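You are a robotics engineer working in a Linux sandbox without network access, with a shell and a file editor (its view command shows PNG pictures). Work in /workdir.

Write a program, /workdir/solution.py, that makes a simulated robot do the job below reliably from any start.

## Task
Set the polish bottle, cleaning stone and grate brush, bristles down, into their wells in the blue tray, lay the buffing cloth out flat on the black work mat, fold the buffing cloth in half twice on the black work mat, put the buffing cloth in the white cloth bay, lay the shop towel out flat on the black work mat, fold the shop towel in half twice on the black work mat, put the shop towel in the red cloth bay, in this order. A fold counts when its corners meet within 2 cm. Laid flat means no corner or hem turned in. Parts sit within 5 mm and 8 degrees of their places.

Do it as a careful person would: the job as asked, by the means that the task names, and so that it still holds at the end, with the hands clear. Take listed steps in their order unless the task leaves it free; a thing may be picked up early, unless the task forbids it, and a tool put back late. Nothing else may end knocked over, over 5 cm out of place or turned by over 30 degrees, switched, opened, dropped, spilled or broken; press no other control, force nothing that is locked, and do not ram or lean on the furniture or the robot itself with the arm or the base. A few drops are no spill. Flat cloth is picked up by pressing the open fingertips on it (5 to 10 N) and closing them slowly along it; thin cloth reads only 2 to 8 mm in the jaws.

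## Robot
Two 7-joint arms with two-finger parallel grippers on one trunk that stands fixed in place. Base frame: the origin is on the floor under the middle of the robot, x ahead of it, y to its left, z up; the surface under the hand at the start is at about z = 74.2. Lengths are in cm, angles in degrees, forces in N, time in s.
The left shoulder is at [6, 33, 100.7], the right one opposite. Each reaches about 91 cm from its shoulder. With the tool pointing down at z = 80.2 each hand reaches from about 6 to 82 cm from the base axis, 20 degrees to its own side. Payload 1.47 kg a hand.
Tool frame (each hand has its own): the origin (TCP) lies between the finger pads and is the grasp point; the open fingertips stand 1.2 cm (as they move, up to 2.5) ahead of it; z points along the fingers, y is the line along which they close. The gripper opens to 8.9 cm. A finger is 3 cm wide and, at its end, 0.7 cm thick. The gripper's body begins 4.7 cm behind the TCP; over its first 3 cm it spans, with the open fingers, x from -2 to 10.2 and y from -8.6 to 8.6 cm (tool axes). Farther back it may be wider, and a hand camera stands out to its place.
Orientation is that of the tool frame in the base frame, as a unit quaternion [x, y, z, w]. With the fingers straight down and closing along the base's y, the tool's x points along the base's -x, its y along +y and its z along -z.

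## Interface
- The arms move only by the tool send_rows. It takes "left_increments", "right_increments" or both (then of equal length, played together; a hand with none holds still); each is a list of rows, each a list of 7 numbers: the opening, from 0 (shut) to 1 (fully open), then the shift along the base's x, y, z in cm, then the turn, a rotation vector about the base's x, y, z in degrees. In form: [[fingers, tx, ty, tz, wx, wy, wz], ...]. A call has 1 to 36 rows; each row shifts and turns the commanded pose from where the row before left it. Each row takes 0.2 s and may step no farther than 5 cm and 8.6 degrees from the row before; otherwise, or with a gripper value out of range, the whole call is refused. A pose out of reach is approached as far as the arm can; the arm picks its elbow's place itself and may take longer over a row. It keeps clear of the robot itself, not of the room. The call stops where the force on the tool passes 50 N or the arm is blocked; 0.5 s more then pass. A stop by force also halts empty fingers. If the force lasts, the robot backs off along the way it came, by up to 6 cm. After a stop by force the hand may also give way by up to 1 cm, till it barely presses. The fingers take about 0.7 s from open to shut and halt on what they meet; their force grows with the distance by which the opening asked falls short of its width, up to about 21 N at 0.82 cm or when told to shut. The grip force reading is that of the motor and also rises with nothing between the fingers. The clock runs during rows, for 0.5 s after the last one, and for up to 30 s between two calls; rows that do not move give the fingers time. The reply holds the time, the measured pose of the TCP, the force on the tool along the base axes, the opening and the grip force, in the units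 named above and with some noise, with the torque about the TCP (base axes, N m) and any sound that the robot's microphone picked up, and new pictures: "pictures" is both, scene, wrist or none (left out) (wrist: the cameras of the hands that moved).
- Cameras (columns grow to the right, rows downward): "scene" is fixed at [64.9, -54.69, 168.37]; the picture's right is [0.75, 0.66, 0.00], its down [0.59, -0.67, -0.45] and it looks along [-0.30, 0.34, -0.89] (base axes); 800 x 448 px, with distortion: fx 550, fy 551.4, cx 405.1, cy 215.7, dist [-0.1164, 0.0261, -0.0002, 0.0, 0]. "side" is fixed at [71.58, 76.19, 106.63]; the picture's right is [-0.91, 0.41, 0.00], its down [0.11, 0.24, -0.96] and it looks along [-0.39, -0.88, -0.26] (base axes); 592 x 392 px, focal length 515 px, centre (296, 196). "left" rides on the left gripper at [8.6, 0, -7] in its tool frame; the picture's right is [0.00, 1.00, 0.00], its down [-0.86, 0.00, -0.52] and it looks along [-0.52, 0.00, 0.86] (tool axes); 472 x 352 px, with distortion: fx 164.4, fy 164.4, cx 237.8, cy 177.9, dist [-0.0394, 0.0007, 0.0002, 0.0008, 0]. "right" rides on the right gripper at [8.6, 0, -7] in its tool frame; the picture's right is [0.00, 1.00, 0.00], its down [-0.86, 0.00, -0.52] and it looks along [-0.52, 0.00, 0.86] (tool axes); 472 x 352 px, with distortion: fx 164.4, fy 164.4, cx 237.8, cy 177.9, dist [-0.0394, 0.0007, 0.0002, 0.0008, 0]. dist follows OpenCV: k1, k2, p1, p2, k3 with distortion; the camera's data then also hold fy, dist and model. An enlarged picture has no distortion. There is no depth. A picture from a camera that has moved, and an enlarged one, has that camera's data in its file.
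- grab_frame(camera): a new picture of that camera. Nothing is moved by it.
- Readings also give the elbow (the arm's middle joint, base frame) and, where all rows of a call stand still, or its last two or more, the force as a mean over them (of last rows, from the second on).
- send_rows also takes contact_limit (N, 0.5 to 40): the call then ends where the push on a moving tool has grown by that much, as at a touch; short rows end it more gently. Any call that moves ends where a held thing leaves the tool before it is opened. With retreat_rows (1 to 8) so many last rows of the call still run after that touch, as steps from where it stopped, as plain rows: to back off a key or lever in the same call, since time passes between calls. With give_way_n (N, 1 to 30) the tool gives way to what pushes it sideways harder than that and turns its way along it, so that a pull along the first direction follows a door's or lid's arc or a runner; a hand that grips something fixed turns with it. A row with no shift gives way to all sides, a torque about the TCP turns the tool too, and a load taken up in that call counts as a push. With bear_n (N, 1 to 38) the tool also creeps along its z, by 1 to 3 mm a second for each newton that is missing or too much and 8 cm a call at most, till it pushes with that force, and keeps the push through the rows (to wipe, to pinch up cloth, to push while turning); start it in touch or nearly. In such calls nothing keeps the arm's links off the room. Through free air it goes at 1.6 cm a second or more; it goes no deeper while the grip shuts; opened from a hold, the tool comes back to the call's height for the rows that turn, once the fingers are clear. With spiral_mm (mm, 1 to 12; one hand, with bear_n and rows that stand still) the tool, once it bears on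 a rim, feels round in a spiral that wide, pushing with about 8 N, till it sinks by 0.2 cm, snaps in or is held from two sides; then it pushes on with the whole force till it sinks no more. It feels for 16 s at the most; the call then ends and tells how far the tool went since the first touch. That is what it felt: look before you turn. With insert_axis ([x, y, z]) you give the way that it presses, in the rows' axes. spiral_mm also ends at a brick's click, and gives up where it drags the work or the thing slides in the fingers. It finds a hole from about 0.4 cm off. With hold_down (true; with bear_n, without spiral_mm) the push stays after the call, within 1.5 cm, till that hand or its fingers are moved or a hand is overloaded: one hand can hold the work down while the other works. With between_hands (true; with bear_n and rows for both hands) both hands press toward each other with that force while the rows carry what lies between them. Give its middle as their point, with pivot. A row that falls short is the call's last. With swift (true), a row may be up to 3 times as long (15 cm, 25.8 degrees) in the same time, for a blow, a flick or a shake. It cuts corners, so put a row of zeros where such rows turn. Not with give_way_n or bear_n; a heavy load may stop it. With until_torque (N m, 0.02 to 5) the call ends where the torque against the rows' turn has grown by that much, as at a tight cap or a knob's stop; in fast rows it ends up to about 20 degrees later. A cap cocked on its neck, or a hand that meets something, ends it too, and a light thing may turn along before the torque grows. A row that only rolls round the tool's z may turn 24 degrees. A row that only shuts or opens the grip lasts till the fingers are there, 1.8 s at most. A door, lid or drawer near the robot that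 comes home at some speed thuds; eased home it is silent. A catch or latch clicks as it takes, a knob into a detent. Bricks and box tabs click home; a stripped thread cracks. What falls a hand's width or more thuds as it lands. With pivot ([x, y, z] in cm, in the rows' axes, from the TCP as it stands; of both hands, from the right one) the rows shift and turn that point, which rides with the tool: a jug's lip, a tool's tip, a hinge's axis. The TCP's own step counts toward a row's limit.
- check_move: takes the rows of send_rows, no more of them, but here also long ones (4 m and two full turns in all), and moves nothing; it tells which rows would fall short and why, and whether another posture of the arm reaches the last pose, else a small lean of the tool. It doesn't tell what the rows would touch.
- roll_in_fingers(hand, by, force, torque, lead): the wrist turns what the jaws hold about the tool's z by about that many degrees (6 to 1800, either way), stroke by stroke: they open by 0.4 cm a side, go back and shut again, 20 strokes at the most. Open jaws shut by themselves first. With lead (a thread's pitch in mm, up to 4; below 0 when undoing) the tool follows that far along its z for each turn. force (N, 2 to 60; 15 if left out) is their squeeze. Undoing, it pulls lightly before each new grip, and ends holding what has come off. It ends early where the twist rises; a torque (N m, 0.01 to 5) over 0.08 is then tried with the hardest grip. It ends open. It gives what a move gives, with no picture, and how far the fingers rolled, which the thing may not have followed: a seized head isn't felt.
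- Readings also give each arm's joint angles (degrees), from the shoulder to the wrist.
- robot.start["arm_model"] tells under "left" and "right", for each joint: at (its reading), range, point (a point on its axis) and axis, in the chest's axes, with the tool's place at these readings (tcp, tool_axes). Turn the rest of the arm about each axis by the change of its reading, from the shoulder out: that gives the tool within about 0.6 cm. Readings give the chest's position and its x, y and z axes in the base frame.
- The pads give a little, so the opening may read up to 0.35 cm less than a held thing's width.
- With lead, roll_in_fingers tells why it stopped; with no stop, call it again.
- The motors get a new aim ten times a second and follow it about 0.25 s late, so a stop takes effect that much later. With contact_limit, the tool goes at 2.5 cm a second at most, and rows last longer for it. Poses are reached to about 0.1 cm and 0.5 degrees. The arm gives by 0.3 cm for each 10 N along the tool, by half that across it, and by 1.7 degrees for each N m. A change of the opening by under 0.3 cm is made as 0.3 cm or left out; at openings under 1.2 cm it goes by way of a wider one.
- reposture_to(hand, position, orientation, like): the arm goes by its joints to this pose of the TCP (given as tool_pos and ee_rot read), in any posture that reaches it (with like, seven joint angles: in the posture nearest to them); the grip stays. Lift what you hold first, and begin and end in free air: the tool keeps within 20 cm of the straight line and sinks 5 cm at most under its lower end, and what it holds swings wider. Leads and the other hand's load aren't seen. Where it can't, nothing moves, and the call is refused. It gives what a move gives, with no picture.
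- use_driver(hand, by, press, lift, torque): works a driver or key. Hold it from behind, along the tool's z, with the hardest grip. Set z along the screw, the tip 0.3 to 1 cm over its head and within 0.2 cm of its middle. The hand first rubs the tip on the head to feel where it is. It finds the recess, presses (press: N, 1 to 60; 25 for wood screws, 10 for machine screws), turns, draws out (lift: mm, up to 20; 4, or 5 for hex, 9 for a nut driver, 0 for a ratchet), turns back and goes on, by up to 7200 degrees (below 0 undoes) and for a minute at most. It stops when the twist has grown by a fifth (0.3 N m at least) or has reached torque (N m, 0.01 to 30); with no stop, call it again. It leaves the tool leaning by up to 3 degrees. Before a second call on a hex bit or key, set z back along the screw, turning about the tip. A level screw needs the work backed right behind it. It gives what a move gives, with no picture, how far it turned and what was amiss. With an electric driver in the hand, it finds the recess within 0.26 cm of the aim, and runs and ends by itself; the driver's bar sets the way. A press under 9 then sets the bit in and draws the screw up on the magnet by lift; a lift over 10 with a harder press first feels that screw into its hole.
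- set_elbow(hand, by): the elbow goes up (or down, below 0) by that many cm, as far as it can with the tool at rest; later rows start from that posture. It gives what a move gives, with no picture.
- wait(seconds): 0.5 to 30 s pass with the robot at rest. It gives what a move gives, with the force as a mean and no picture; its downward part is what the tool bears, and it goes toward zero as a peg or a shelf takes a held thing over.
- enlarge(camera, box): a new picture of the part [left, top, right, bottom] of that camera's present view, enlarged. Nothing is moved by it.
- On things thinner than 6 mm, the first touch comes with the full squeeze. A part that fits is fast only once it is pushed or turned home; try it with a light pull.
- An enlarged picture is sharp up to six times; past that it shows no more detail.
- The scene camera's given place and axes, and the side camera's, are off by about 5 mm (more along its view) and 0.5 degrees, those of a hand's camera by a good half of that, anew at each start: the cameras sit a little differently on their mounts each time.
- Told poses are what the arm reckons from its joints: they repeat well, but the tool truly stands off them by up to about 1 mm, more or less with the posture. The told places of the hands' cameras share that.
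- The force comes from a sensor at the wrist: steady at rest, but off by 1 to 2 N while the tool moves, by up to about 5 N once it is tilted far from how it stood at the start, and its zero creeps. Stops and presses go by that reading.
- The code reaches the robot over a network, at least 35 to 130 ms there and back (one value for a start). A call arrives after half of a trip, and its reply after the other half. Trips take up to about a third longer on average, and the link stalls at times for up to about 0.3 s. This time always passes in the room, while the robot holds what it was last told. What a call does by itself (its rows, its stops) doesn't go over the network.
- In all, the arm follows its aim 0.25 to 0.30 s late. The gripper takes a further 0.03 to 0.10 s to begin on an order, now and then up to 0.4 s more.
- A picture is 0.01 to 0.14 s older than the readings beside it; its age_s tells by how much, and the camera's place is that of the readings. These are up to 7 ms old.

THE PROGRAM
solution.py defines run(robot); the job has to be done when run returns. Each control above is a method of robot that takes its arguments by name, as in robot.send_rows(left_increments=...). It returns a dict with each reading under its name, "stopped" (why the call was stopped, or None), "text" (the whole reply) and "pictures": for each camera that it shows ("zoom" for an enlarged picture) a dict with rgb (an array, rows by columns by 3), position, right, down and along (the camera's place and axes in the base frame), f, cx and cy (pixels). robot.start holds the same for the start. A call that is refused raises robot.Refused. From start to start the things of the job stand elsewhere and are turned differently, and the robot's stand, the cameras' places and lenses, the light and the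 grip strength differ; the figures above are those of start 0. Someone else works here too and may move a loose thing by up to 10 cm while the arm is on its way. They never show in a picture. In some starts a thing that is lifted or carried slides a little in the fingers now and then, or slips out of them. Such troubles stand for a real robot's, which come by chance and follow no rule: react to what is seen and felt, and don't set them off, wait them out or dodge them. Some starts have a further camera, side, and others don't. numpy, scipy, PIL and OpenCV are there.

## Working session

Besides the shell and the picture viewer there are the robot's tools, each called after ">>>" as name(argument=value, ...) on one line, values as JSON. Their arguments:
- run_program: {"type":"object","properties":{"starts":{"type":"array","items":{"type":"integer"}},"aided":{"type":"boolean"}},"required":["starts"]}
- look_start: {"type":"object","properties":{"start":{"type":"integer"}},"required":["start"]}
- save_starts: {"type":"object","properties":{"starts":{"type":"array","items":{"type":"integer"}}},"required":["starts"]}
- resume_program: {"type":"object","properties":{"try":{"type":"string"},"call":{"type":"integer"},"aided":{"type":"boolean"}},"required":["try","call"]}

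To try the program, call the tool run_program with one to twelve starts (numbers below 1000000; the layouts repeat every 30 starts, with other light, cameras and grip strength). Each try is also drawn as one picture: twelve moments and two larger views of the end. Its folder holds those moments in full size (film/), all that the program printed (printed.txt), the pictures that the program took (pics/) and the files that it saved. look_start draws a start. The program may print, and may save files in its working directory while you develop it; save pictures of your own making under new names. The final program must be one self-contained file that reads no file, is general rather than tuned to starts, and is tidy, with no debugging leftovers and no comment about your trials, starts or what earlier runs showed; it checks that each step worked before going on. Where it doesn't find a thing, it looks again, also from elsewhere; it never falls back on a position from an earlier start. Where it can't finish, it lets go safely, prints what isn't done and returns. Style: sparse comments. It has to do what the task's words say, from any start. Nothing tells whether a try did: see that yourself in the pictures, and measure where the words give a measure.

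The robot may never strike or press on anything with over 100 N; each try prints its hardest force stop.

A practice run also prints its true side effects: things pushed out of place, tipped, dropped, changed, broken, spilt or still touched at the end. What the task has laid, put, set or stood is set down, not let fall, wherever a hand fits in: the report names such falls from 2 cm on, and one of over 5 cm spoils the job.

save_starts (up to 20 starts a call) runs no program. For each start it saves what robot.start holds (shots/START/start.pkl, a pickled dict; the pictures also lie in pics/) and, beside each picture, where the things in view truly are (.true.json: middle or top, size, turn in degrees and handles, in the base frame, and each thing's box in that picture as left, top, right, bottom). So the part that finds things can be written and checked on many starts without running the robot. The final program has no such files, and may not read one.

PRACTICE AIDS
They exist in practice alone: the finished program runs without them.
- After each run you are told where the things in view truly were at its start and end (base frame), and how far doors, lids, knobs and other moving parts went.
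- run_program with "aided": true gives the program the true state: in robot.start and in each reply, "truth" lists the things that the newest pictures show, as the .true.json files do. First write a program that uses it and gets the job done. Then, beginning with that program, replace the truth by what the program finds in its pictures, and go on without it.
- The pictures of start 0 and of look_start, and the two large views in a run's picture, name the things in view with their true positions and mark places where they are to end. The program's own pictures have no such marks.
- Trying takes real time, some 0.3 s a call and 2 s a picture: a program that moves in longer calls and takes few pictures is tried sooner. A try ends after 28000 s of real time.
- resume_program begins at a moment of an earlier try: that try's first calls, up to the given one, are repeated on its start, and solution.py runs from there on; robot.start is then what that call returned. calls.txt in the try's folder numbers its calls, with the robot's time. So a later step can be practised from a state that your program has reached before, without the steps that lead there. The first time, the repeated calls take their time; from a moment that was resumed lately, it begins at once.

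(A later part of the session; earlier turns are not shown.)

```bash
cd /workdir; cat dev/dbg.py; echo ------; cat dev/r8.py; echo ------; cat dev/mv.sh dev/ms.sh; echo ------; cat dev/tb.py; echo -----; cat dev/a1.py dev/a2.py dev/a3.py
```

```text
import pickle, time, traceback
np.set_printoptions(precision=2, suppress=True, linewidth=200)
_print = print
LOG = open('log.txt', 'w', buffering=1)
TRUTH = {}
CALLS = [0]
def log(*a): _print(*a, file=LOG)
SAID = []
def print(*a):
    log('PRINT', *a); SAID.append(1)
    if len(SAID) < 4: _print(*[str(x)[:110] for x in a])
    if len(SAID) > MOST[0]: raise SystemExit
MOST = [6]
def short(x):
    if isinstance(x, Pose): return f'<{x.place} {bearing(x.axes[:, 0]):.0f}>'
    if isinstance(x, (list, tuple)): return '(' + ' '.join(short(v) for v in x[:5]) + ')'
    if isinstance(x, dict): return '{' + ' '.join(f'{k}:{short(v)}' for k, v in x.items()) + '}'
    if isinstance(x, float): return f'{x:.2f}'
    if isinstance(x, np.ndarray): return str(x).replace('\n', '') if x.size < 13 else f'arr{x.shape}'
    if isinstance(x, Sheet): return f'[area {x.area:.0f} corners {x.corners.round(1).tolist()} sides {x.sides} gaps {x.gaps}]'
    if isinstance(x, Grip): return f'[{x.edge} yaw {x.yaw:.0f}]'
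    if callable(x): return ''
    if hasattr(x, 'name'): return x.name
    if isinstance(x, (View, Model, Grid, Mount)) or hasattr(x, 'robot'): return ''
    return str(x)
class Spy:
    def __init__(s, robot): s._r = robot; s.start = robot.start; s.Refused = robot.Refused; s.last = robot.start; s.note(robot.start)
    def note(s, r):
        if 'left_tool_pos' in r: s.last = r
        for t in r.get('truth') or []: TRUTH[t['name']] = t
    def __getattr__(s, name):
        def f(**k):
            CALLS[0] += 1; r = getattr(s._r, name)(**k); s.note(r)
            if name in ('send_rows', 'set_elbow', 'reposture_to'):
                hs = [h for h in HANDS if h + '_increments' in k or k.get('hand') == h]
                odd = [l[:200] for l in r['text'].split('\n') if any(w in l for w in ('out of reach', 'leant', 'sound', 'heard', 'spiral', 'felt'))]
                log(f'   #{CALLS[0]} t{r["time_s"]}', name[:4], {a: b for a, b in k.items() if 'incr' not in a} or '', *[f'{h[0]} {vec(r[h + "_tool_pos"])} F{r[h + "_ft_force"]} op {r[h + "_opening"]} gf {r[h + "_gripper_force"]} ey {r[h + "_elbow"][1]:.0f} j7 {r[h + "_joint angles"][6]:.0f} J{np.round(r[h + "_joint angles"][:5]).astype(int).tolist()}' for h in hs], (r['stopped'] or '')[15:75], *odd)
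            elif name == 'check_move': log(f'   #{CALLS[0]} check', r['text'][:200].replace('\n', ' '))
            elif name in ('grab_frame', 'enlarge'):
                p = list(r['pictures'].values())[0]; cam = k['camera']
                pickle.dump(dict(p, truth=r.get('truth'), hand=cam, offset=BENCH[0].mounts[cam].offset if cam in HANDS else None, white=BENCH[0].mounts[cam].white if cam in HANDS else None, pose={a: b for a, b in s.last.items() if a not in ('pictures', 'truth', 'arm_model')}), open(f'v{CALLS[0]:03d}.pkl', 'wb'))
                log(f'   #{CALLS[0]} {"look" if name == "grab_frame" else "zoom"} {cam}')
                for t in r.get('truth') or []:
                    if 'own_corners' in t and t['name'] == WATCH[0]:
                        c = np.array(t['own_corners']); D = lambda *p: vec([np.linalg.norm(c[i] - c[j]) for i, j in p]).round(1)
                        line = f"      true {str(c.round(1).tolist()).replace(' ', '')} d {D((0, 1), (1, 2), (2, 3), (3, 0), (0, 2), (1, 3))} open {t['lies_open']} top {t['top_z']}"
                        if line != getattr(s, 'line', 0): log(line)
                        s.line = line
                    elif t['name'] == WATCH[0]: log('      true', t['centre'], 'yaw', t['yaw'], 'tilt', t['tilt'])
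            return r
        return f
BENCH = [None]; WATCH = [None]
def traced(owner, name):
    g = getattr(owner, name) if owner else globals()[name]
    def f(*a, **k):
        if owner:
            BENCH[0] = a[0]
            for x in a[1:2]:
                if hasattr(x, 'name'): WATCH[0] = x.name
            log(name, short(a[1:]))
        out = g(*a, **k)
        if out is not None: log(' ->', name, short(out))
        return out
    setattr(owner, name, f) if owner else globals().__setitem__(name, f)
def trace(owner, *names):
    for n in names:
        if owner is None or hasattr(owner, n): traced(owner, n)
trace(Bench, 'survey', 'calibrate_right', 'candidates', 'approach', 'locate', 'insert', 'is_seated', 'back_off', 'stow', 'rearrange', 'shift', 'refit_tray', 'free_spot', 'calibrate_left')
trace(None, 'fit')
trace(Folder, 'inspect', 'aim', 'pinch', 'tighten', 'fetch', 'spread', 'first_fold', 'second_fold', 'put_away', 'smooth', 'lay_out', 'pack', 'unfold', 'adjust', 'drop_cloth')
def state(b): log('STATE', CALLS[0], repr(dict(tray=(b.tray.place.tolist(), bearing(b.tray.axes[:, 0])), mat=(b.mat.place.tolist(), bearing(b.mat.axes[:, 0])), mounts={h: (m.offset.tolist(), m.white.tolist()) for h, m in b.mounts.items()})))
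def restore(robot, S):
    b = Folder(Spy(robot)); BENCH[0] = b; b.seated = list(PARTS)
    b.tray, b.mat = (Pose(S[k][0], turn(0, 0, S[k][1])) for k in ('tray', 'mat'))
    for h, (o, w) in S['mounts'].items(): b.mounts[h].offset, b.mounts[h].white = vec(o), np.float32(w)
    b.last_seen = b.work_spot(); state(b); return b
def zoom(b, h, box=(100, 60, 372, 260)): b.robot.enlarge(camera=h, box=list(box))
CAMS = {}
def peek(b, X, rad=9, cam='side'):
    if cam not in CAMS: CAMS[cam] = b.robot.grab_frame(camera=cam)['pictures'][cam]
    p = CAMS[cam]; H, W = p['rgb'].shape[:2]
    d = vec(X) - p['position']; z = d @ p['along']; u = p['cx'] + p['f'] * (d @ p['right']) / z; v = p['cy'] + p['f'] * (d @ p['down']) / z; w = p['f'] * rad / z
    b.robot.enlarge(camera=cam, box=[int(max(0, u - w)), int(max(0, v - w * .6)), int(min(W, u + w)), int(min(H, v + w * .6))])
def true(cloth): return np.array(TRUTH[cloth.name]['own_corners'])
def tr(b, tag='', h='right'): log('TAG', tag); b.robot.grab_frame(camera=h)
def pats(b, ways, layers, hover=2.5):
    touch = MAT + finger_reach(0) + .1 * layers - .05
    b.move({h: [dict(z=max(b.place(h)[2], 82), width=0), dict(to=vec(w[0][0][0], 82), yaw=w[0][1], lean=(0, 0))] for h, w in ways.items()})
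    b.move({h: [s for pts, yaw in w for s in [dict(to=vec(pts[0], touch + hover), yaw=yaw, rows=2)] + [dict(to=vec(p, touch + (.35 if k < len(pts) - 1 else 0)), rows=4) for k, p in enumerate(pts)] + [dict(rows=2), dict(z=touch + hover, rows=2)]] + [dict(z=84)] for h, w in ways.items()}, may_empty=True)
def tag(b, cloth, what):
    c = true(cloth); t = TRUTH[cloth.name]; D = lambda *p: vec([np.linalg.norm(c[i] - c[j]) for i, j in p]).round(1)
    log('RESULT', cloth.tint, what, '#%d' % CALLS[0], 'open', t['lies_open'], 'top', t['top_z'], str(c.round(1).tolist()).replace(' ', ''), D((0, 1), (1, 2), (2, 3), (3, 0), (0, 2), (1, 3)))
def rel(b, cloth, what, axis=None):
    tr(b); c = true(cloth); d = c[1:] - c[0]; P = np.linalg.norm(c[:, None] - c, axis=-1).max(); H = np.linalg.norm((c[:, None] - c)[..., :2], axis=-1).max()
    log('RESULT', cloth.tint, what, '#%d' % CALLS[0], 'hand', b.place('right').round(1), 'op', b.opening('right'), 'c0', c[0].round(1), 'rel', str(d.round(1).tolist()).replace(' ', ''), f'max {P:.1f} xy {H:.1f}')
def HOOK(b, what): pass
------
trace(Folder, 'crimp', 'true_up', 'square_up', 'withdraw', 'iron', 'scoop', 'settle', 'lift_packet')
STAGE = ['']
J = lambda a: str(np.round(a, 1).tolist()).replace(' ', '')
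def line4(cloth):
    c = true(cloth); D = np.linalg.norm(c[:, None] - c, axis=-1); H = np.linalg.norm((c[:, None] - c)[..., :2], axis=-1)
    return f'c0 {J(c[0])} rel {J(c[1:] - c[0])} max {D.max():.1f} xy {H.max():.1f}'
def SEEN(b, what, *a):
    c = true(b.cloth)[:, :2]
    if what == 'corners':
        ends, bottom, ways, gap, shift = a
        log('RESULT   corners', f'gap {gap:.1f} shift {J(shift)} err c0 {J(ways @ (bottom - c[0]))}', *[f'c{k + 1} {J(e - ways @ (c[k + 1] - bottom))}' for k, e in enumerate(ends)])
    else: log('RESULT  ', what, *[x if isinstance(x, str) else J(x) for x in a])
def HOOK(b, what, *a):
    if what == 'close': log('CLOSE2', b.cloth.tint, STAGE[0], a[0], CALLS[0], a[1].round(2).tolist(), a[2].round(3).tolist()); return
    if what in ('scooped', 'over'):
        tr(b); log('RESULT', b.cloth.tint, what, '#%d' % CALLS[0], line4(b.cloth))
        if what == 'over' and PEEK: peek(b, b.place('right') - 8 * UP, 16, 'scene')
        return
    if what == 'right': zoom(b, 'right', (170, 130, 302, 230))
    log('RESULT   hook', what, 'op', b.opening('right'), b.opening('left'), 'gf', b.now['right_gripper_force'])
def STEP(b, what, s):
    cloth = b.cloth; STAGE[0] = what
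    if s is None: tr(b)
    c = true(cloth); D = np.linalg.norm(c[:, None] - c, axis=-1)
    if what in ('fold2', 'bay', 'square'): line = line4(cloth)
    elif what == 'fold1': line = f'{J(c[2] - c[1])} {J(c[3] - c[0])} max {max(D[1, 2], D[0, 3]):.1f}'
    else: line = f"open {TRUTH[cloth.name]['lies_open']} top {TRUTH[cloth.name]['top_z']} {J(c)}"
    log('RESULT', cloth.tint, what, '#%d' % CALLS[0], line)
    if s: log('RESULT   seen', f'area {s.area:.0f} sides {s.sides.round(1)} gaps {s.gaps.round(1)} corners {J(s.corners)}'); state(b)
PEEK = False
def run(robot):
    b = Folder(Spy(robot)); BENCH[0] = b; MOST[0] = 7
    v = min(POSES, key=lambda p: norm(vec(p[1]) - vec(robot.start['right_tool_pos'], robot.start['left_tool_pos'])))[0]; TUNE.update(VARIANTS[v % len(VARIANTS)]); log('RESULT variant', VARIANTS[v % len(VARIANTS)]); CLOTHS[0].bite = TUNE['bite']
    try:
        views = b.survey()
        for part in PARTS: b.stow(part, views)
        b.park('right'); b.calibrate_left(); state(b)
        for cloth in CLOTHS: b.pack(cloth)
        b.back_off()
    except Exception: print(traceback.format_exc()[-100:]); log(traceback.format_exc())
------
# usage: mv.sh "starts" 'python settings' -> dev build whose variants go by the order of the starts
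cd /workdir; python3 - $1 > /tmp/V.py <<'G'
import sys, pickle
out = []
for i, n in enumerate(sys.argv[1:]):
    s = pickle.load(open(f'/workdir/shots/{n}/start.pkl', 'rb')); out.append((i, list(s['right_tool_pos']) + list(s['left_tool_pos'])))
print('POSES =', out)
G
echo "$2" >> /tmp/V.py; sh dev/mk.sh ${3:-dev/r8.py} /tmp/V.py
# usage: ms.sh "runs" body.py 'settings' -> solution.py that resumes with the state whose hands stand where the robot's do
cd /workdir; python3 dev/states.py $1 > /tmp/S.py
cat >> /tmp/S.py <<'F'
class Flat: pass
def run(robot):
    at = vec(robot.start['left_tool_pos'], robot.start['right_tool_pos']); S = min(STATES, key=lambda s: norm(vec(s['at']) - at))
    b = restore(robot, S); log('RESTORED', S['stage'], norm(vec(S['at']) - at)); b.flat = Flat(); b.flat.corners = np.array(S['flat'] or [])
    b.cloth = CLOTHS[S['cloth']]; WATCH[0] = b.cloth.name; log('pack (' + b.cloth.name); log('RESULT variant', TUNE)
    if S['seen']: b.last_seen = np.mean(S['seen'], 0)
    try: body(b)
    except Exception: print(traceback.format_exc()[-100:]); log(traceback.format_exc())
F
echo "$3" > /tmp/T.py
sh dev/mk.sh dev/r8.py /tmp/S.py $2 /tmp/T.py
------
"""tb.py RUN tint stages: corner offsets from c0 as (hem, open edge) outward, in mm"""
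import sys, re, glob, ast, numpy as np
run, tint, stages = sys.argv[1], sys.argv[2], sys.argv[3].split(',')
for d in sorted(sum((glob.glob(f'/workdir/runs/{r}_*') for r in run.split(',')), []), key=lambda d: (d[:17], int(d.split('start')[1]))):
    out, cur = [d.split('start')[1].rjust(2)], None
    for l in open(d + '/log.txt'):
        w = l.split()
        if l.startswith('RESULT variant') and 'v' in stages: out.append(','.join(str(v) for v in ast.literal_eval(l[15:]).values()))
        if l.startswith('pack ('): cur = 'yellow' if 'buffing' in l else 'green'
        if cur != tint: continue
        if l.startswith('PRINT') and 'P' in stages: out.append('!' + l.split(': ', 1)[-1][:28].strip() + '!')
        if not l.startswith('RESULT'): continue
        if w[1] == 'hook' and w[2] in stages: out.append(f'{w[2][0].upper()}{w[5 if w[2] == "left" else 4]}')
        if w[1] == 'weave' and 'weave' in stages: out.append('w' + re.sub(r'\s+', ' ', l[15:].strip()).replace('score ', '').replace('guess-c', 'g').replace('err ', ''))
        if w[1] == tint and w[2] in stages:
            if w[2] == 'fold1': out.append(f'1:{w[4]}{w[5]}'); continue
            rel = np.array(ast.literal_eval(w[7])); inbay = w[2] in ('bay', 'square', 'over', 'end'); s = 1 if tint == 'green' else -1
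            r = np.c_[s * rel[:, 1], s * rel[:, 0], rel[:, 2]] if inbay else np.c_[-rel[:, 0], rel[:, 1], rel[:, 2]]
            r = np.round(r * 10).astype(int)
            out.append(f'{w[2][:3]}({r[0,0]},{r[0,1]},{r[0,2]}|{r[1,0]},{r[1,1]},{r[1,2]}|{r[2,0]},{r[2,1]}){w[9]}')
    print(' '.join(out))
-----
def body(b):
    sheet = b.inspect(); STEP(b, 'fold2', sheet); b.park('left')
    b.put_away(sheet); sheet = b.inspect(); STEP(b, 'bay', sheet)
    c = true(b.cloth)[:, :2].mean(0); b.close_ups({'right': (c, np.array([[0., 0], [0, 0]]))}); peek(b, vec(sheet.centre, 75), 12, 'scene')
def body(b):
    self = b
    sheet = b.inspect(); STEP(b, 'fold2', sheet); b.park('left')
    self.lift_packet(sheet)
    side, yaw = np.sign(self.cloth.bay[0]), bearing(self.tray.axes[:, 0]) - 270
    outward, hem = self.tray.axes[:2, :2].T * side
    hem = hem * TUNE['flip']; mid = self.in_tray(self.cloth.bay)[:2]
    bay = mid + hem * (6.5 - SCOOP_FROM_HEM)
    self.go('right', dict(to=vec(max(bay[0], 40), bay[1], 104), yaw=yaw), step=3)
    self.raise_elbow('right', 8)
    b.last_seen = bay; log('RESULT over at', CALLS[0]); log('STATE2', CALLS[0])
    def note(tag='', pic=False):
        tr(b); c = true(b.cloth); p = b.place('right') + b.axes('right')[:, 2] * 2.5
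        f = lambda q: f'({(q[:2] - mid) @ outward:.1f},{(q[:2] - mid) @ hem:.1f},{q[2] - 74.4:.1f})'
        log('RESULT', tag, 'tip', f(p), *[f(c[k]) for k in (0, 3, 2, 1)])
        if pic: peek(b, vec(mid, 78), 14, 'scene')
    tilt = side * toward(np.clip(bearing(bay - SHOULDER['right']), -4, 4))
    note('over')
    for n, (s, z, lean, *a) in enumerate(WAY):
        self.go('right', dict(to=vec(bay + outward * s + hem * sum(a), z), yaw=yaw, lean=tilt * lean), step=1.5); note(n, n in PICS)
    self.go('right', dict(by=vec(-outward * .4, .3), width=2.4, rows=2), dict(by=vec(-outward, 2), rows=3), dict(by=3 * UP), dict(z=92, lean=(0, 0)), may_empty=True)
    note('end', True); STEP(b, 'bay', None)
def body(b):
    self = b
    sheet = b.inspect(); STEP(b, 'fold2', sheet); b.park('left')
    out = sheet.outs[0]
    base = [true(b.cloth)]
    def note(tag, pic=False):
        tr(b); c = true(b.cloth); d = c - base[0]
        log('RESULT', tag, *[f'({-d[k, :2] @ out:.1f},{-d[k, :2] @ leftward(out):.1f},{d[k, 2]:.1f})' for k in (0, 3, 2, 1)], 'op', b.opening('right'), 'FL', b.force('left').round(1), 'FR', b.force('right').round(1))
        if pic: peek(b, b.place('right') + vec(0, 4, -2), 8, 'side' if 'side' in b.robot.start.get('pictures', {}) else 'scene')
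    for n, V in enumerate(TRIALS):
        base[0] = true(b.cloth); log('RESULT trial', V)
        place = sheet.corners[NEAR_LEFT] + leftward(out) * SCOOP_FROM_HEM + out * 13
        grip = self.aim(sheet, lambda s: {'right': Grip(s.edge(place, out), out, bearing(out) + 90)})['right']
        self.go('right', grip.under(-1, 4.5, 5), grip.under(-.8, 4.5, .6), dict(grip.under(-.6, 4.5), rows=3))
        pin, yaw = sheet.edge(place, -out) + out * V.get('at', 3.9), bearing(out) + 360
        self.fly({'left': (vec(pin - out * 5, 86), yaw)}, 88)
        self.press({'left': ([(pin, 1.2), (pin, .3)], yaw)}, None, 4, out * 12, hold_down=True)
        if V['pin'] > 3: self.move({'left': [dict(rows=3)]}, bear_n=V['pin'], hold_down=True, may_empty=True)
        note('pinned')
        self.go('right', dict(grip.under(1.5, 4.5), rows=6), dict(rows=1), may_empty=True); note('under', n == 0)
        for k, (depth, width, above) in enumerate(V['way']):
            self.go('right', dict(grip.under(depth, width, above), rows=4), dict(rows=1), may_empty=True); note(f'w{width}', n == 0)
        self.go('right', dict(width=0), may_empty=True); note('shut', n == 0)
        self.go('left', dict(by=.6 * UP, rows=2), dict(by=vec(-out, 3)), dict(by=vec(-out * 14, 12), lean=(0, 0)), may_empty=True); note('unpinned')
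        self.go('right', dict(grip.under(1.8, 3), rows=4), dict(grip.under(-1, 4.5), rows=4), grip.under(-1, 4.5, 5), dict(z=88, lean=(0, 0)), may_empty=True); note('released')
        sheet = b.inspect(); b.park('left')
```

```bash
cd /workdir; for r in 098 099 102; do echo == $r; python3 dev/tb.py $r yellow v,fold1,right,left,fold2,P | cut -c1-260; done
```

```text
== 098
 2 0,6.5 1:[-0.2,0.2,1.2][0.4,0.0,1.0] R0.41 L0.71 fol(-5,-8,14|0,-2,10|-3,-4)1.7
 5 1.1,6.5 1:[-0.3,0.2,1.2][-0.2,-0.4,1.2] R0.34 L0.19 fol(3,-9,16|7,3,10|3,-6)1.9
 6 0,5.4 1:[-0.2,0.2,1.3][-0.2,-0.4,1.2] R0.36 L0.68 fol(-1,-16,16|2,6,11|5,-8)2.3
 7 1.1,5.4 1:[-0.2,0.2,1.2][0.9,0.0,1.2] R0.37 L0.22 fol(-4,-13,15|4,3,9|-5,-2)2.0
11 0,4.4 1:[-0.2,0.0,1.2][0.4,-0.3,1.2] R0.37 L0.67 fol(1,-6,15|2,6,12|1,-6)1.6
12 1.1,4.4 1:[-0.1,0.2,1.2][0.6,-0.2,1.2] R0.41 L0.67 fol(-5,-4,13|-2,4,10|-2,-6)1.4
15 0,6.5 1:[-0.3,0.5,1.2][0.8,0.1,0.9] R0.35 L0.19 fol(-4,1,13|0,8,8|-6,-2)1.4
16 1.1,6.5 1:[-0.5,0.6,1.2][0.6,-0.2,1.2] R0.4 L0.21 fol(-5,-8,13|6,3,9|-2,-4)1.6 !stopped in row 14 (right han! fol(43,-1,12|22,-2,16|9,3)4.5 !stopped in row 6 (right hand! !stopped in row 7 (right hand! !stopped in row 7 (right hand! !stopped in row 7 (right
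17 0,5.4 1:[-0.4,0.3,1.2][0.7,0.0,1.2] R0.36 L0.76 fol(-2,-7,15|6,1,10|-5,-2)1.7
18 1.1,5.4 1:[-0.5,0.3,1.2][0.5,-0.2,1.2] R0.35 L0.21 fol(-2,-6,15|5,2,9|-1,-3)1.6
20 0,4.4 1:[-0.3,0.7,1.4][0.8,-0.1,1.2] R0.34 L0.19 fol(-2,-2,14|6,3,9|-4,-2)1.4
21 1.1,4.4 1:[-0.5,0.2,1.2][0.1,-0.2,1.1] R0.36 L0.76 fol(1,-5,14|6,6,10|1,-5)1.5
== 099
 0 0.4,1.6,0,3.4 1:[-0.2,0.8,1.2][0.3,0.3,1.2] R0.32 L0.19 fol(-12,-18,17|-11,3,3|0,-1)2.8
 3 0.4,1.6,34,2.7 1:[-0.6,0.9,1.3][0.1,0.3,1.1] R0.28 L0.24 fol(-4,-18,16|4,0,1|3,-1)2.5
 6 0,0,0,3.4 1:[-0.2,0.1,1.2][0.2,-0.4,1.2] R0.79 L0.16 fol(-92,-151,14|3,-12,4|6,-6)17.7
 9 0,0,34,2.7 1:[-2.6,1.8,1.0][0.9,1.3,1.0] 1:[-0.8,0.2,1.2][0.0,0.1,1.2] R0.39 L0.21 fol(-6,-4,13|8,4,10|10,-1)2.1
10 0.4,0,0,2.7 1:[-0.6,0.7,1.2][0.0,0.2,1.2] R0.4 L0.2 fol(-9,-12,14|-1,-1,10|5,-4)2.1
12 0.4,0.8,34,2.7 1:[-0.6,0.8,1.2][0.4,0.3,1.2] R0.41 L0.2 fol(-10,-13,14|0,-2,11|1,-4)2.2
16 0.4,0,34,3.4 1:[-0.6,0.6,1.2][0.3,0.1,1.2] R0.4 L0.21 fol(-6,-9,13|5,2,9|-1,-3)1.7
17 0,0.8,0,3.4 1:[0.0,0.4,1.5][0.7,0.2,1.1] R0.4 L0.22 fol(-3,-4,15|6,1,4|-5,2)1.6 !the right arm has no clear w! fol(-34,-41,-22|-13,-9,-22|4,0)5.8
18 0,1.6,0,2.7 1:[-0.2,0.2,1.2][0.8,0.0,1.2] R0.35 L0.53 fol(-2,-4,13|0,2,11|-4,-3)1.4
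19 0,1.6,34,3.4 1:[-0.1,0.5,1.6][0.4,0.0,1.2] R0.2 !the two layers are not both! 1:[1.1,1.3,1.5][-1.0,-1.3,1.1] 1:[-0.6,0.3,2.3][0.0,-0.7,1.2] R0.28 L0.48 fol(-14,0,13|7,11,4|5,-6)2.5
25 0.4,0.8,0,2.7 1:[-0.6,0.9,1.3][1.2,0.4,1.1] R0.3 L0.18 fol(-12,-16,18|-4,1,2|-3,0)2.7
26 0,0.8,34,3.4 1:[-0.2,0.4,1.2][0.8,0.1,1.1] R0.35 L0.24 fol(-3,-4,17|2,2,9|-7,-1)1.8
== 102
 1 -1,2.1 1:[-0.3,0.1,1.2][0.3,0.0,1.2] R0.16 !the two layers are not both! 1:[-0.4,0.0,0.9][0.3,0.0,1.2] R0.16 !the two layers are not both! 1:[-0.2,-0.2,1.0][0.3,0.0,1.2] R0.16 !the two layers are not both! 1:[-0.5,-0.2,1.0][0.3,0.0,1.2] R0.16 !the two layer
 2 1,2.1 !PRINT oth.name} is not folde!
 4 -1,3.4 1:[0.1,0.0,1.2][0.7,0.0,1.2] R0.35 L0.21 fol(-15,-4,13|-8,8,10|-3,-5)2.0
 5 -1,2.1 1:[-0.3,-0.3,1.2][0.3,-0.4,1.2] R0.15 !the two layers are not both! 1:[-0.2,0.1,0.2][-0.6,-1.6,0.9] R0.19 !the two layers are not both! 1:[0.0,0.0,0.6][-0.6,-1.6,0.9] R0.19 !the two layers are not both! 1:[-0.1,-0.4,0.8][-0.6,-1.6,0.9] R0.15 !the two
 7 1,2.1 1:[-0.1,-0.2,1.2][0.6,-0.3,1.2] R0.15 !the two layers are not both! 1:[0.0,0.2,1.2][0.4,-0.6,1.2] R0.18 !the two layers are not both! 1:[0.3,0.3,1.4][0.4,-0.6,1.2] R0.15 !the two layers are not both! 1:[0.2,-0.1,1.3][0.4,-0.6,1.2] R0.15 !the two layer
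 8 -1,3.4 1:[-0.1,0.2,1.2][0.6,-0.3,1.2] R0.36 L0.83 fol(9,-10,16|3,3,9|-2,-7)2.1
11 -1,2.1 1:[-0.1,-0.2,1.2][0.4,-0.3,1.2] R0.18 !the two layers are not both! 1:[-0.1,-0.6,0.4][-0.6,-1.5,1.1] R0.15 !the two layers are not both! 1:[0.1,-0.7,0.5][-1.2,-2.2,0.9] R0.15 !the two layers are not both! 1:[0.4,-0.4,0.7][-1.2,-2.2,0.9] R0.18 !the tw
13 1,2.1 1:[-0.2,0.0,1.2][0.2,-0.3,1.2] R0.17 !the two layers are not both! 1:[-0.2,-0.6,0.5][-0.7,-1.7,1.1] R0.17 !the two layers are not both! 1:[-0.1,-0.5,0.7][-0.9,-1.8,0.9] R0.17 !the two layers are not both! 1:[0.2,-0.4,0.8][-0.9,-1.8,0.9] R0.17 !the two
14 -1,3.4 1:[-0.3,0.0,1.2][0.2,-0.4,1.1] R0.2 !the two layers are not both! 1:[-1.0,-0.1,0.4][-0.1,-0.7,1.1] R0.23 !the two layers are not both! 1:[-0.7,-1.0,0.4][-0.2,-0.7,1.1] R0.26 L0.23 fol(3,-6,14|3,5,14|3,-7)1.8
15 -1,2.1 1:[-0.2,0.1,1.3][0.8,0.2,1.1] R0.16 !the two layers are not both! 1:[0.0,0.1,0.9][0.8,0.1,1.1] R0.16 !the two layers are not both! 1:[-0.1,-0.4,0.7][-0.3,-1.4,1.1] R0.16 !the two layers are not both! 1:[0.3,-0.7,0.8][-0.3,-1.4,1.1] R0.16 !the two lay
20 1,2.1 1:[0.0,0.0,1.2][0.4,-0.5,1.2] R0.0 !the two layers are not both! 1:[0.0,-0.2,0.9][0.0,-1.0,1.2] R0.19 !the two layers are not both! 1:[0.3,-0.1,1.1][-0.1,-1.3,1.2] R0.15 !the two layers are not both! 1:[0.3,-0.2,1.0][-0.1,-1.3,1.2] R0.15 !the two laye
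21 -1,3.4 1:[-0.4,0.3,1.2][0.5,-0.2,1.2] R0.36 L0.25 fol(2,-5,14|11,-3,5|-1,-2)1.5
```

```bash
cd /workdir; for r in 096 097 098 099 102; do echo == $r; python3 dev/tb.py $r green fold1,right,left,fold2,P | cut -c1-260; done
```

```text
== 096
 1
 2 1:[-0.6,0.4,1.2][0.2,0.2,1.2] R0.24 L0.27 fol(-10,9,4|-9,17,0|4,-1)2.2
 4
 5 1:[-0.5,0.4,1.3][0.2,0.2,1.1] R0.23 L0.27 fol(-11,3,5|-7,10,2|2,0)1.4
 7 1:[-0.5,0.2,1.2][-0.2,0.1,1.1] R0.22 L0.3 fol(-4,11,4|-2,17,0|2,0)1.8
11 1:[1.4,-0.4,0.9][-1.5,-0.8,0.6] R0.15 L0.3 fol(-133,-132,18|-11,15,0|16,-15)19.2
12 1:[-0.9,0.6,1.3][0.3,0.6,1.2] !the cloth is not in the fing! 1:[-1.9,0.2,0.6][-1.3,-0.1,0.2] R1.04 L0.32 !a hand fell short of its pla! !a hand fell short of its pla! !a hand fell short of its pla! !a hand fell short of its pla! !a hand fell short of its pl
15 1:[-0.6,0.3,1.4][-0.7,0.2,1.5] R0.24 L0.99 fol(-6,8,8|-1,19,0|13,1)2.4
20 1:[-0.3,0.3,1.3][0.2,0.5,1.2] R0.23 L0.27 fol(-8,5,5|-3,11,0|0,1)1.1
25 1:[-0.3,0.3,1.3][0.1,0.7,1.1] R0.37 L0.33 fol(-9,1,7|-4,10,1|2,3)1.2
== 097
 0 1:[-0.4,0.0,1.2][-0.4,-0.2,1.1] R0.35 L0.16 !there is no room for both ha! !there is no room for both ha! !there is no room for both ha! !there is no room for both ha! !there is no room for both ha! !there is no room for both ha!
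 1 1:[-0.6,0.6,1.3][0.5,0.4,1.1] R0.31 L0.27 fol(3,-5,5|8,1,0|-5,2)1.4
 3 1:[-0.5,0.2,1.3][-0.1,0.1,1.1] R1.08 L0.28 fol(-105,-104,35|-1,4,9|4,-1)15.3
 4
 8 1:[-0.8,0.2,1.3][0.0,0.8,1.1] R1.09 L0.31 fol(-12,-8,6|5,5,4|6,5)2.2
 9 1:[-0.1,-0.1,1.1][-0.3,0.1,1.1] R0.88 L0.31 fol(-3,-10,6|4,5,2|5,-1)1.7
10 1:[-0.2,0.3,1.4][-0.1,0.6,1.2] R1.08 L0.29 fol(-85,-112,27|1,1,12|4,4)14.8
13 1:[-1.0,0.6,1.2][0.4,0.5,1.2] R0.4 L0.26 fol(-4,2,6|5,7,1|-1,2)1.1
14 1:[-0.4,-0.1,1.0][-0.1,0.1,1.2] R0.33 L0.23 fol(-4,-1,6|-1,8,0|3,-1)1.1
16 1:[-0.6,0.0,1.2][-0.5,-0.1,1.1] R0.84 L0.29 fol(-6,-11,7|8,2,3|7,-4)2.0
19 1:[-0.6,0.4,1.4][0.0,0.2,1.1] R0.99 L0.28 fol(-9,-20,8|5,5,7|2,-1)2.9
26 1:[-0.7,0.2,1.2][0.0,0.2,1.1] R1.08 L0.28 fol(-98,-107,27|6,0,9|1,0)15.0
== 098
 2 1:[-0.1,-0.2,1.2][0.0,0.3,1.1] R0.24 L0.24 fol(2,-1,6|3,7,3|2,1)0.9
 5 1:[-0.2,-0.1,1.3][-0.1,0.2,1.1] R0.23 L0.27 fol(2,-1,6|4,7,3|2,0)0.9
 6 1:[2.2,-0.6,0.9][3.9,0.2,0.4] 1:[-2.0,-0.4,0.2][-2.1,-0.9,1.4] 1:[0.6,-0.8,1.3][-1.1,-0.5,1.4] R0.2 L0.29 fol(-129,-110,23|-7,21,2|13,-13)18.0
 7 1:[-0.3,0.1,1.2][-0.1,0.2,1.1] R0.7 !the two layers are not both! 1:[-0.5,0.1,0.1][-0.2,-0.2,1.1] R0.22 L0.3 fol(-1,-3,5|5,4,1|2,-2)1.0
11 1:[0.1,-0.1,1.2][0.2,0.4,1.1] R0.22 L0.3 fol(2,0,4|-4,23,0|6,-4)2.9
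12 1:[0.8,-0.1,1.4][1.1,0.1,1.6] 1:[-1.3,-0.2,1.1][-1.3,-0.5,1.1] R0.23 !the two layers are not both! 1:[-0.6,-0.4,1.1][-1.3,-0.6,1.0] 1:[0.3,-0.2,1.2][0.8,0.3,1.4] R0.2 L0.29 fol(-97,-121,24|3,-4,2|-4,4)15.7
15 1:[-0.2,0.2,1.2][0.7,0.4,1.2] R0.24 L0.24 fol(-1,-4,5|-3,11,0|3,-4)1.6
16
17 1:[-0.6,0.2,1.2][0.5,0.7,1.1] R0.83 !the two layers are not both! 1:[-0.8,0.4,0.1][0.4,0.6,1.1] R0.25 L0.29 !a hand fell short of its pla! !a hand fell short of its pla! !a hand fell short of its pla! !a hand fell short of its pla! !stopped in row 9 (right 
18 1:[0.7,0.1,1.5][0.0,-0.5,1.0] R0.0 !the two layers are not both! 1:[1.1,1.1,1.0][-0.2,-0.5,1.0] 1:[-0.5,0.1,1.2][0.1,-1.1,1.1] R0.21 L0.35 fol(-101,-110,22|-6,-4,2|8,-18)15.1
20 1:[-0.2,-0.1,1.2][0.2,0.4,1.1] R0.23 L0.27 fol(1,-2,4|-3,17,0|4,-3)2.1
21 1:[-0.7,0.0,1.1][-0.9,0.2,1.2] R0.25 L0.32 fol(-2,16,5|4,25,-2|17,-4)3.2
== 099
 0 1:[-0.2,0.5,1.4][-0.1,0.5,1.1] R0.29 L0.58 fol(-12,-2,4|-10,22,-2|11,-12)4.2
 3 1:[-0.5,0.9,1.2][0.5,0.4,1.0] R0.24 !the two layers are not both! 1:[-0.4,0.4,0.9][0.5,0.4,1.0] 1:[-0.1,0.0,1.3][0.2,-0.2,1.0] R0.24 !the two layers are not both! 1:[0.0,-0.2,1.3][0.3,-0.2,1.0] R0.24 !the two layers are not both!
 6 1:[-0.3,0.3,1.3][0.2,0.2,1.2] R0.24 !the two layers are not both! 1:[-0.4,0.5,-0.1][-0.6,-0.9,1.2] 1:[1.9,-1.5,0.0][-0.8,-3.0,1.0] 1:[0.6,-1.2,1.0][-0.8,-2.2,1.1] 1:[0.4,-0.8,0.8][-0.5,-1.2,1.2] R0.32 L0.29 fol(-14,3,4|-11,16,0|3,-12)3.4
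 9 1:[-0.3,0.4,1.2][0.1,-0.1,1.2] R0.29 L0.29 fol(-3,15,8|3,4,6|7,-9)2.7
10 1:[-1.1,0.7,0.3][-0.1,0.4,1.2] 1:[3.0,-1.3,0.2][-0.4,-1.9,1.2] 1:[0.2,-0.6,0.7][-0.4,-1.1,1.2] !stopped in row 3 (right hand! 1:[0.2,-0.6,0.7][-0.4,-1.1,1.2] R0.24 !the two layers are not both! 1:[-0.1,-1.1,0.5][-0.4,-1.1,1.2] R0.24 !the two layers are not 
12 1:[-1.1,1.0,1.0][0.2,0.8,1.1] R0.23 !the two layers are not both! 1:[-1.7,0.4,0.1][0.1,0.6,1.1] 1:[-1.1,0.0,0.5][-0.2,-0.2,1.1] R0.23 !the two layers are not both! 1:[-0.9,0.0,0.2][-0.1,-0.2,1.1] 1:[3.3,-3.3,-0.1][-0.6,-2.8,1.0] R0.2 !the two layers are not
16 1:[-0.8,0.6,1.2][0.1,0.4,1.1] R0.25 !the two layers are not both! 1:[-1.2,0.4,0.5][0.1,0.3,1.1] 1:[3.2,-2.8,0.1][-0.6,-2.5,1.1] 1:[1.0,-1.1,1.1][-0.5,-0.4,1.2] R0.21 !the two layers are not both! 1:[0.4,-0.3,1.0][-0.6,-0.6,1.1] R0.21 !the two layers are not
17 !PRINT {cloth.name} is not fo!
18 1:[-0.6,0.2,1.4][-0.2,0.1,1.1] !stopped in row 3 (right hand! 1:[-0.6,0.2,1.4][-0.2,0.1,1.1] R0.28 L0.66 fol(-4,-7,5|-4,21,0|12,-13)3.8
19 1:[-0.6,0.3,1.3][-0.4,0.1,1.1] R0.28 L0.6 fol(-4,-10,5|-2,18,0|13,-11)3.4
25 1:[-1.4,1.1,1.2][0.0,0.8,1.2] 1:[-0.6,0.4,1.3][-0.1,0.0,1.2] R0.3 L0.81 fol(-10,-11,7|11,-3,1|6,0)2.3
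26 1:[-0.4,0.2,1.3][-0.2,0.1,1.2] R0.24 !the two layers are not both! 1:[-0.8,0.5,0.4][-1.0,-1.2,1.1] R0.88 !the two layers are not both! 1:[-0.1,-0.4,1.1][-1.0,-1.2,1.1] R0.84 !the two layers are not both! 1:[0.3,-0.3,1.0][-1.0,-1.2,1.1] R0.8 !the two layers 
== 102
 1
 2
 4 1:[0.5,0.0,0.9][0.2,-0.2,1.1] R0.21 L0.32 !a layer has stayed on the ma! 1:[0.3,0.4,1.4][-0.1,-0.7,1.1] R0.21 L0.32 fol(-99,-109,16|-7,-4,4|3,-5)14.8
 5
 7
 8 1:[-1.1,0.2,0.7][-0.1,0.1,1.2] 1:[3.5,-3.2,0.0][-0.7,-3.1,1.3] 1:[0.6,-1.5,0.3][-0.4,-1.3,1.2] 1:[0.3,-1.3,0.5][-0.5,-1.2,1.3] 1:[0.1,-1.2,0.4][-0.5,-1.1,1.2] R0.23 L0.29 !a layer has stayed on the ma! 1:[-0.8,-0.5,0.8][-0.8,-1.5,1.2] R0.23 L0.36 !a layer h
11
13
14 1:[-1.0,0.4,-0.3][-0.2,-0.1,1.2] 1:[2.1,-3.3,-0.5][-0.7,-3.1,1.2] 1:[0.3,-1.8,0.2][-0.5,-1.4,1.1] 1:[0.1,-1.6,0.3][-0.5,-1.2,1.2] 1:[0.0,-1.6,0.3][-0.6,-1.2,1.2] !stopped in row 3 (right hand! 1:[0.0,-1.6,0.3][-0.6,-1.2,1.2] R0.2 !the two layers are not bot
15
20
21 1:[-0.5,0.1,1.3][-0.2,0.6,1.1] R0.25 L0.29 fol(7,-3,6|10,4,2|4,1)1.1
```

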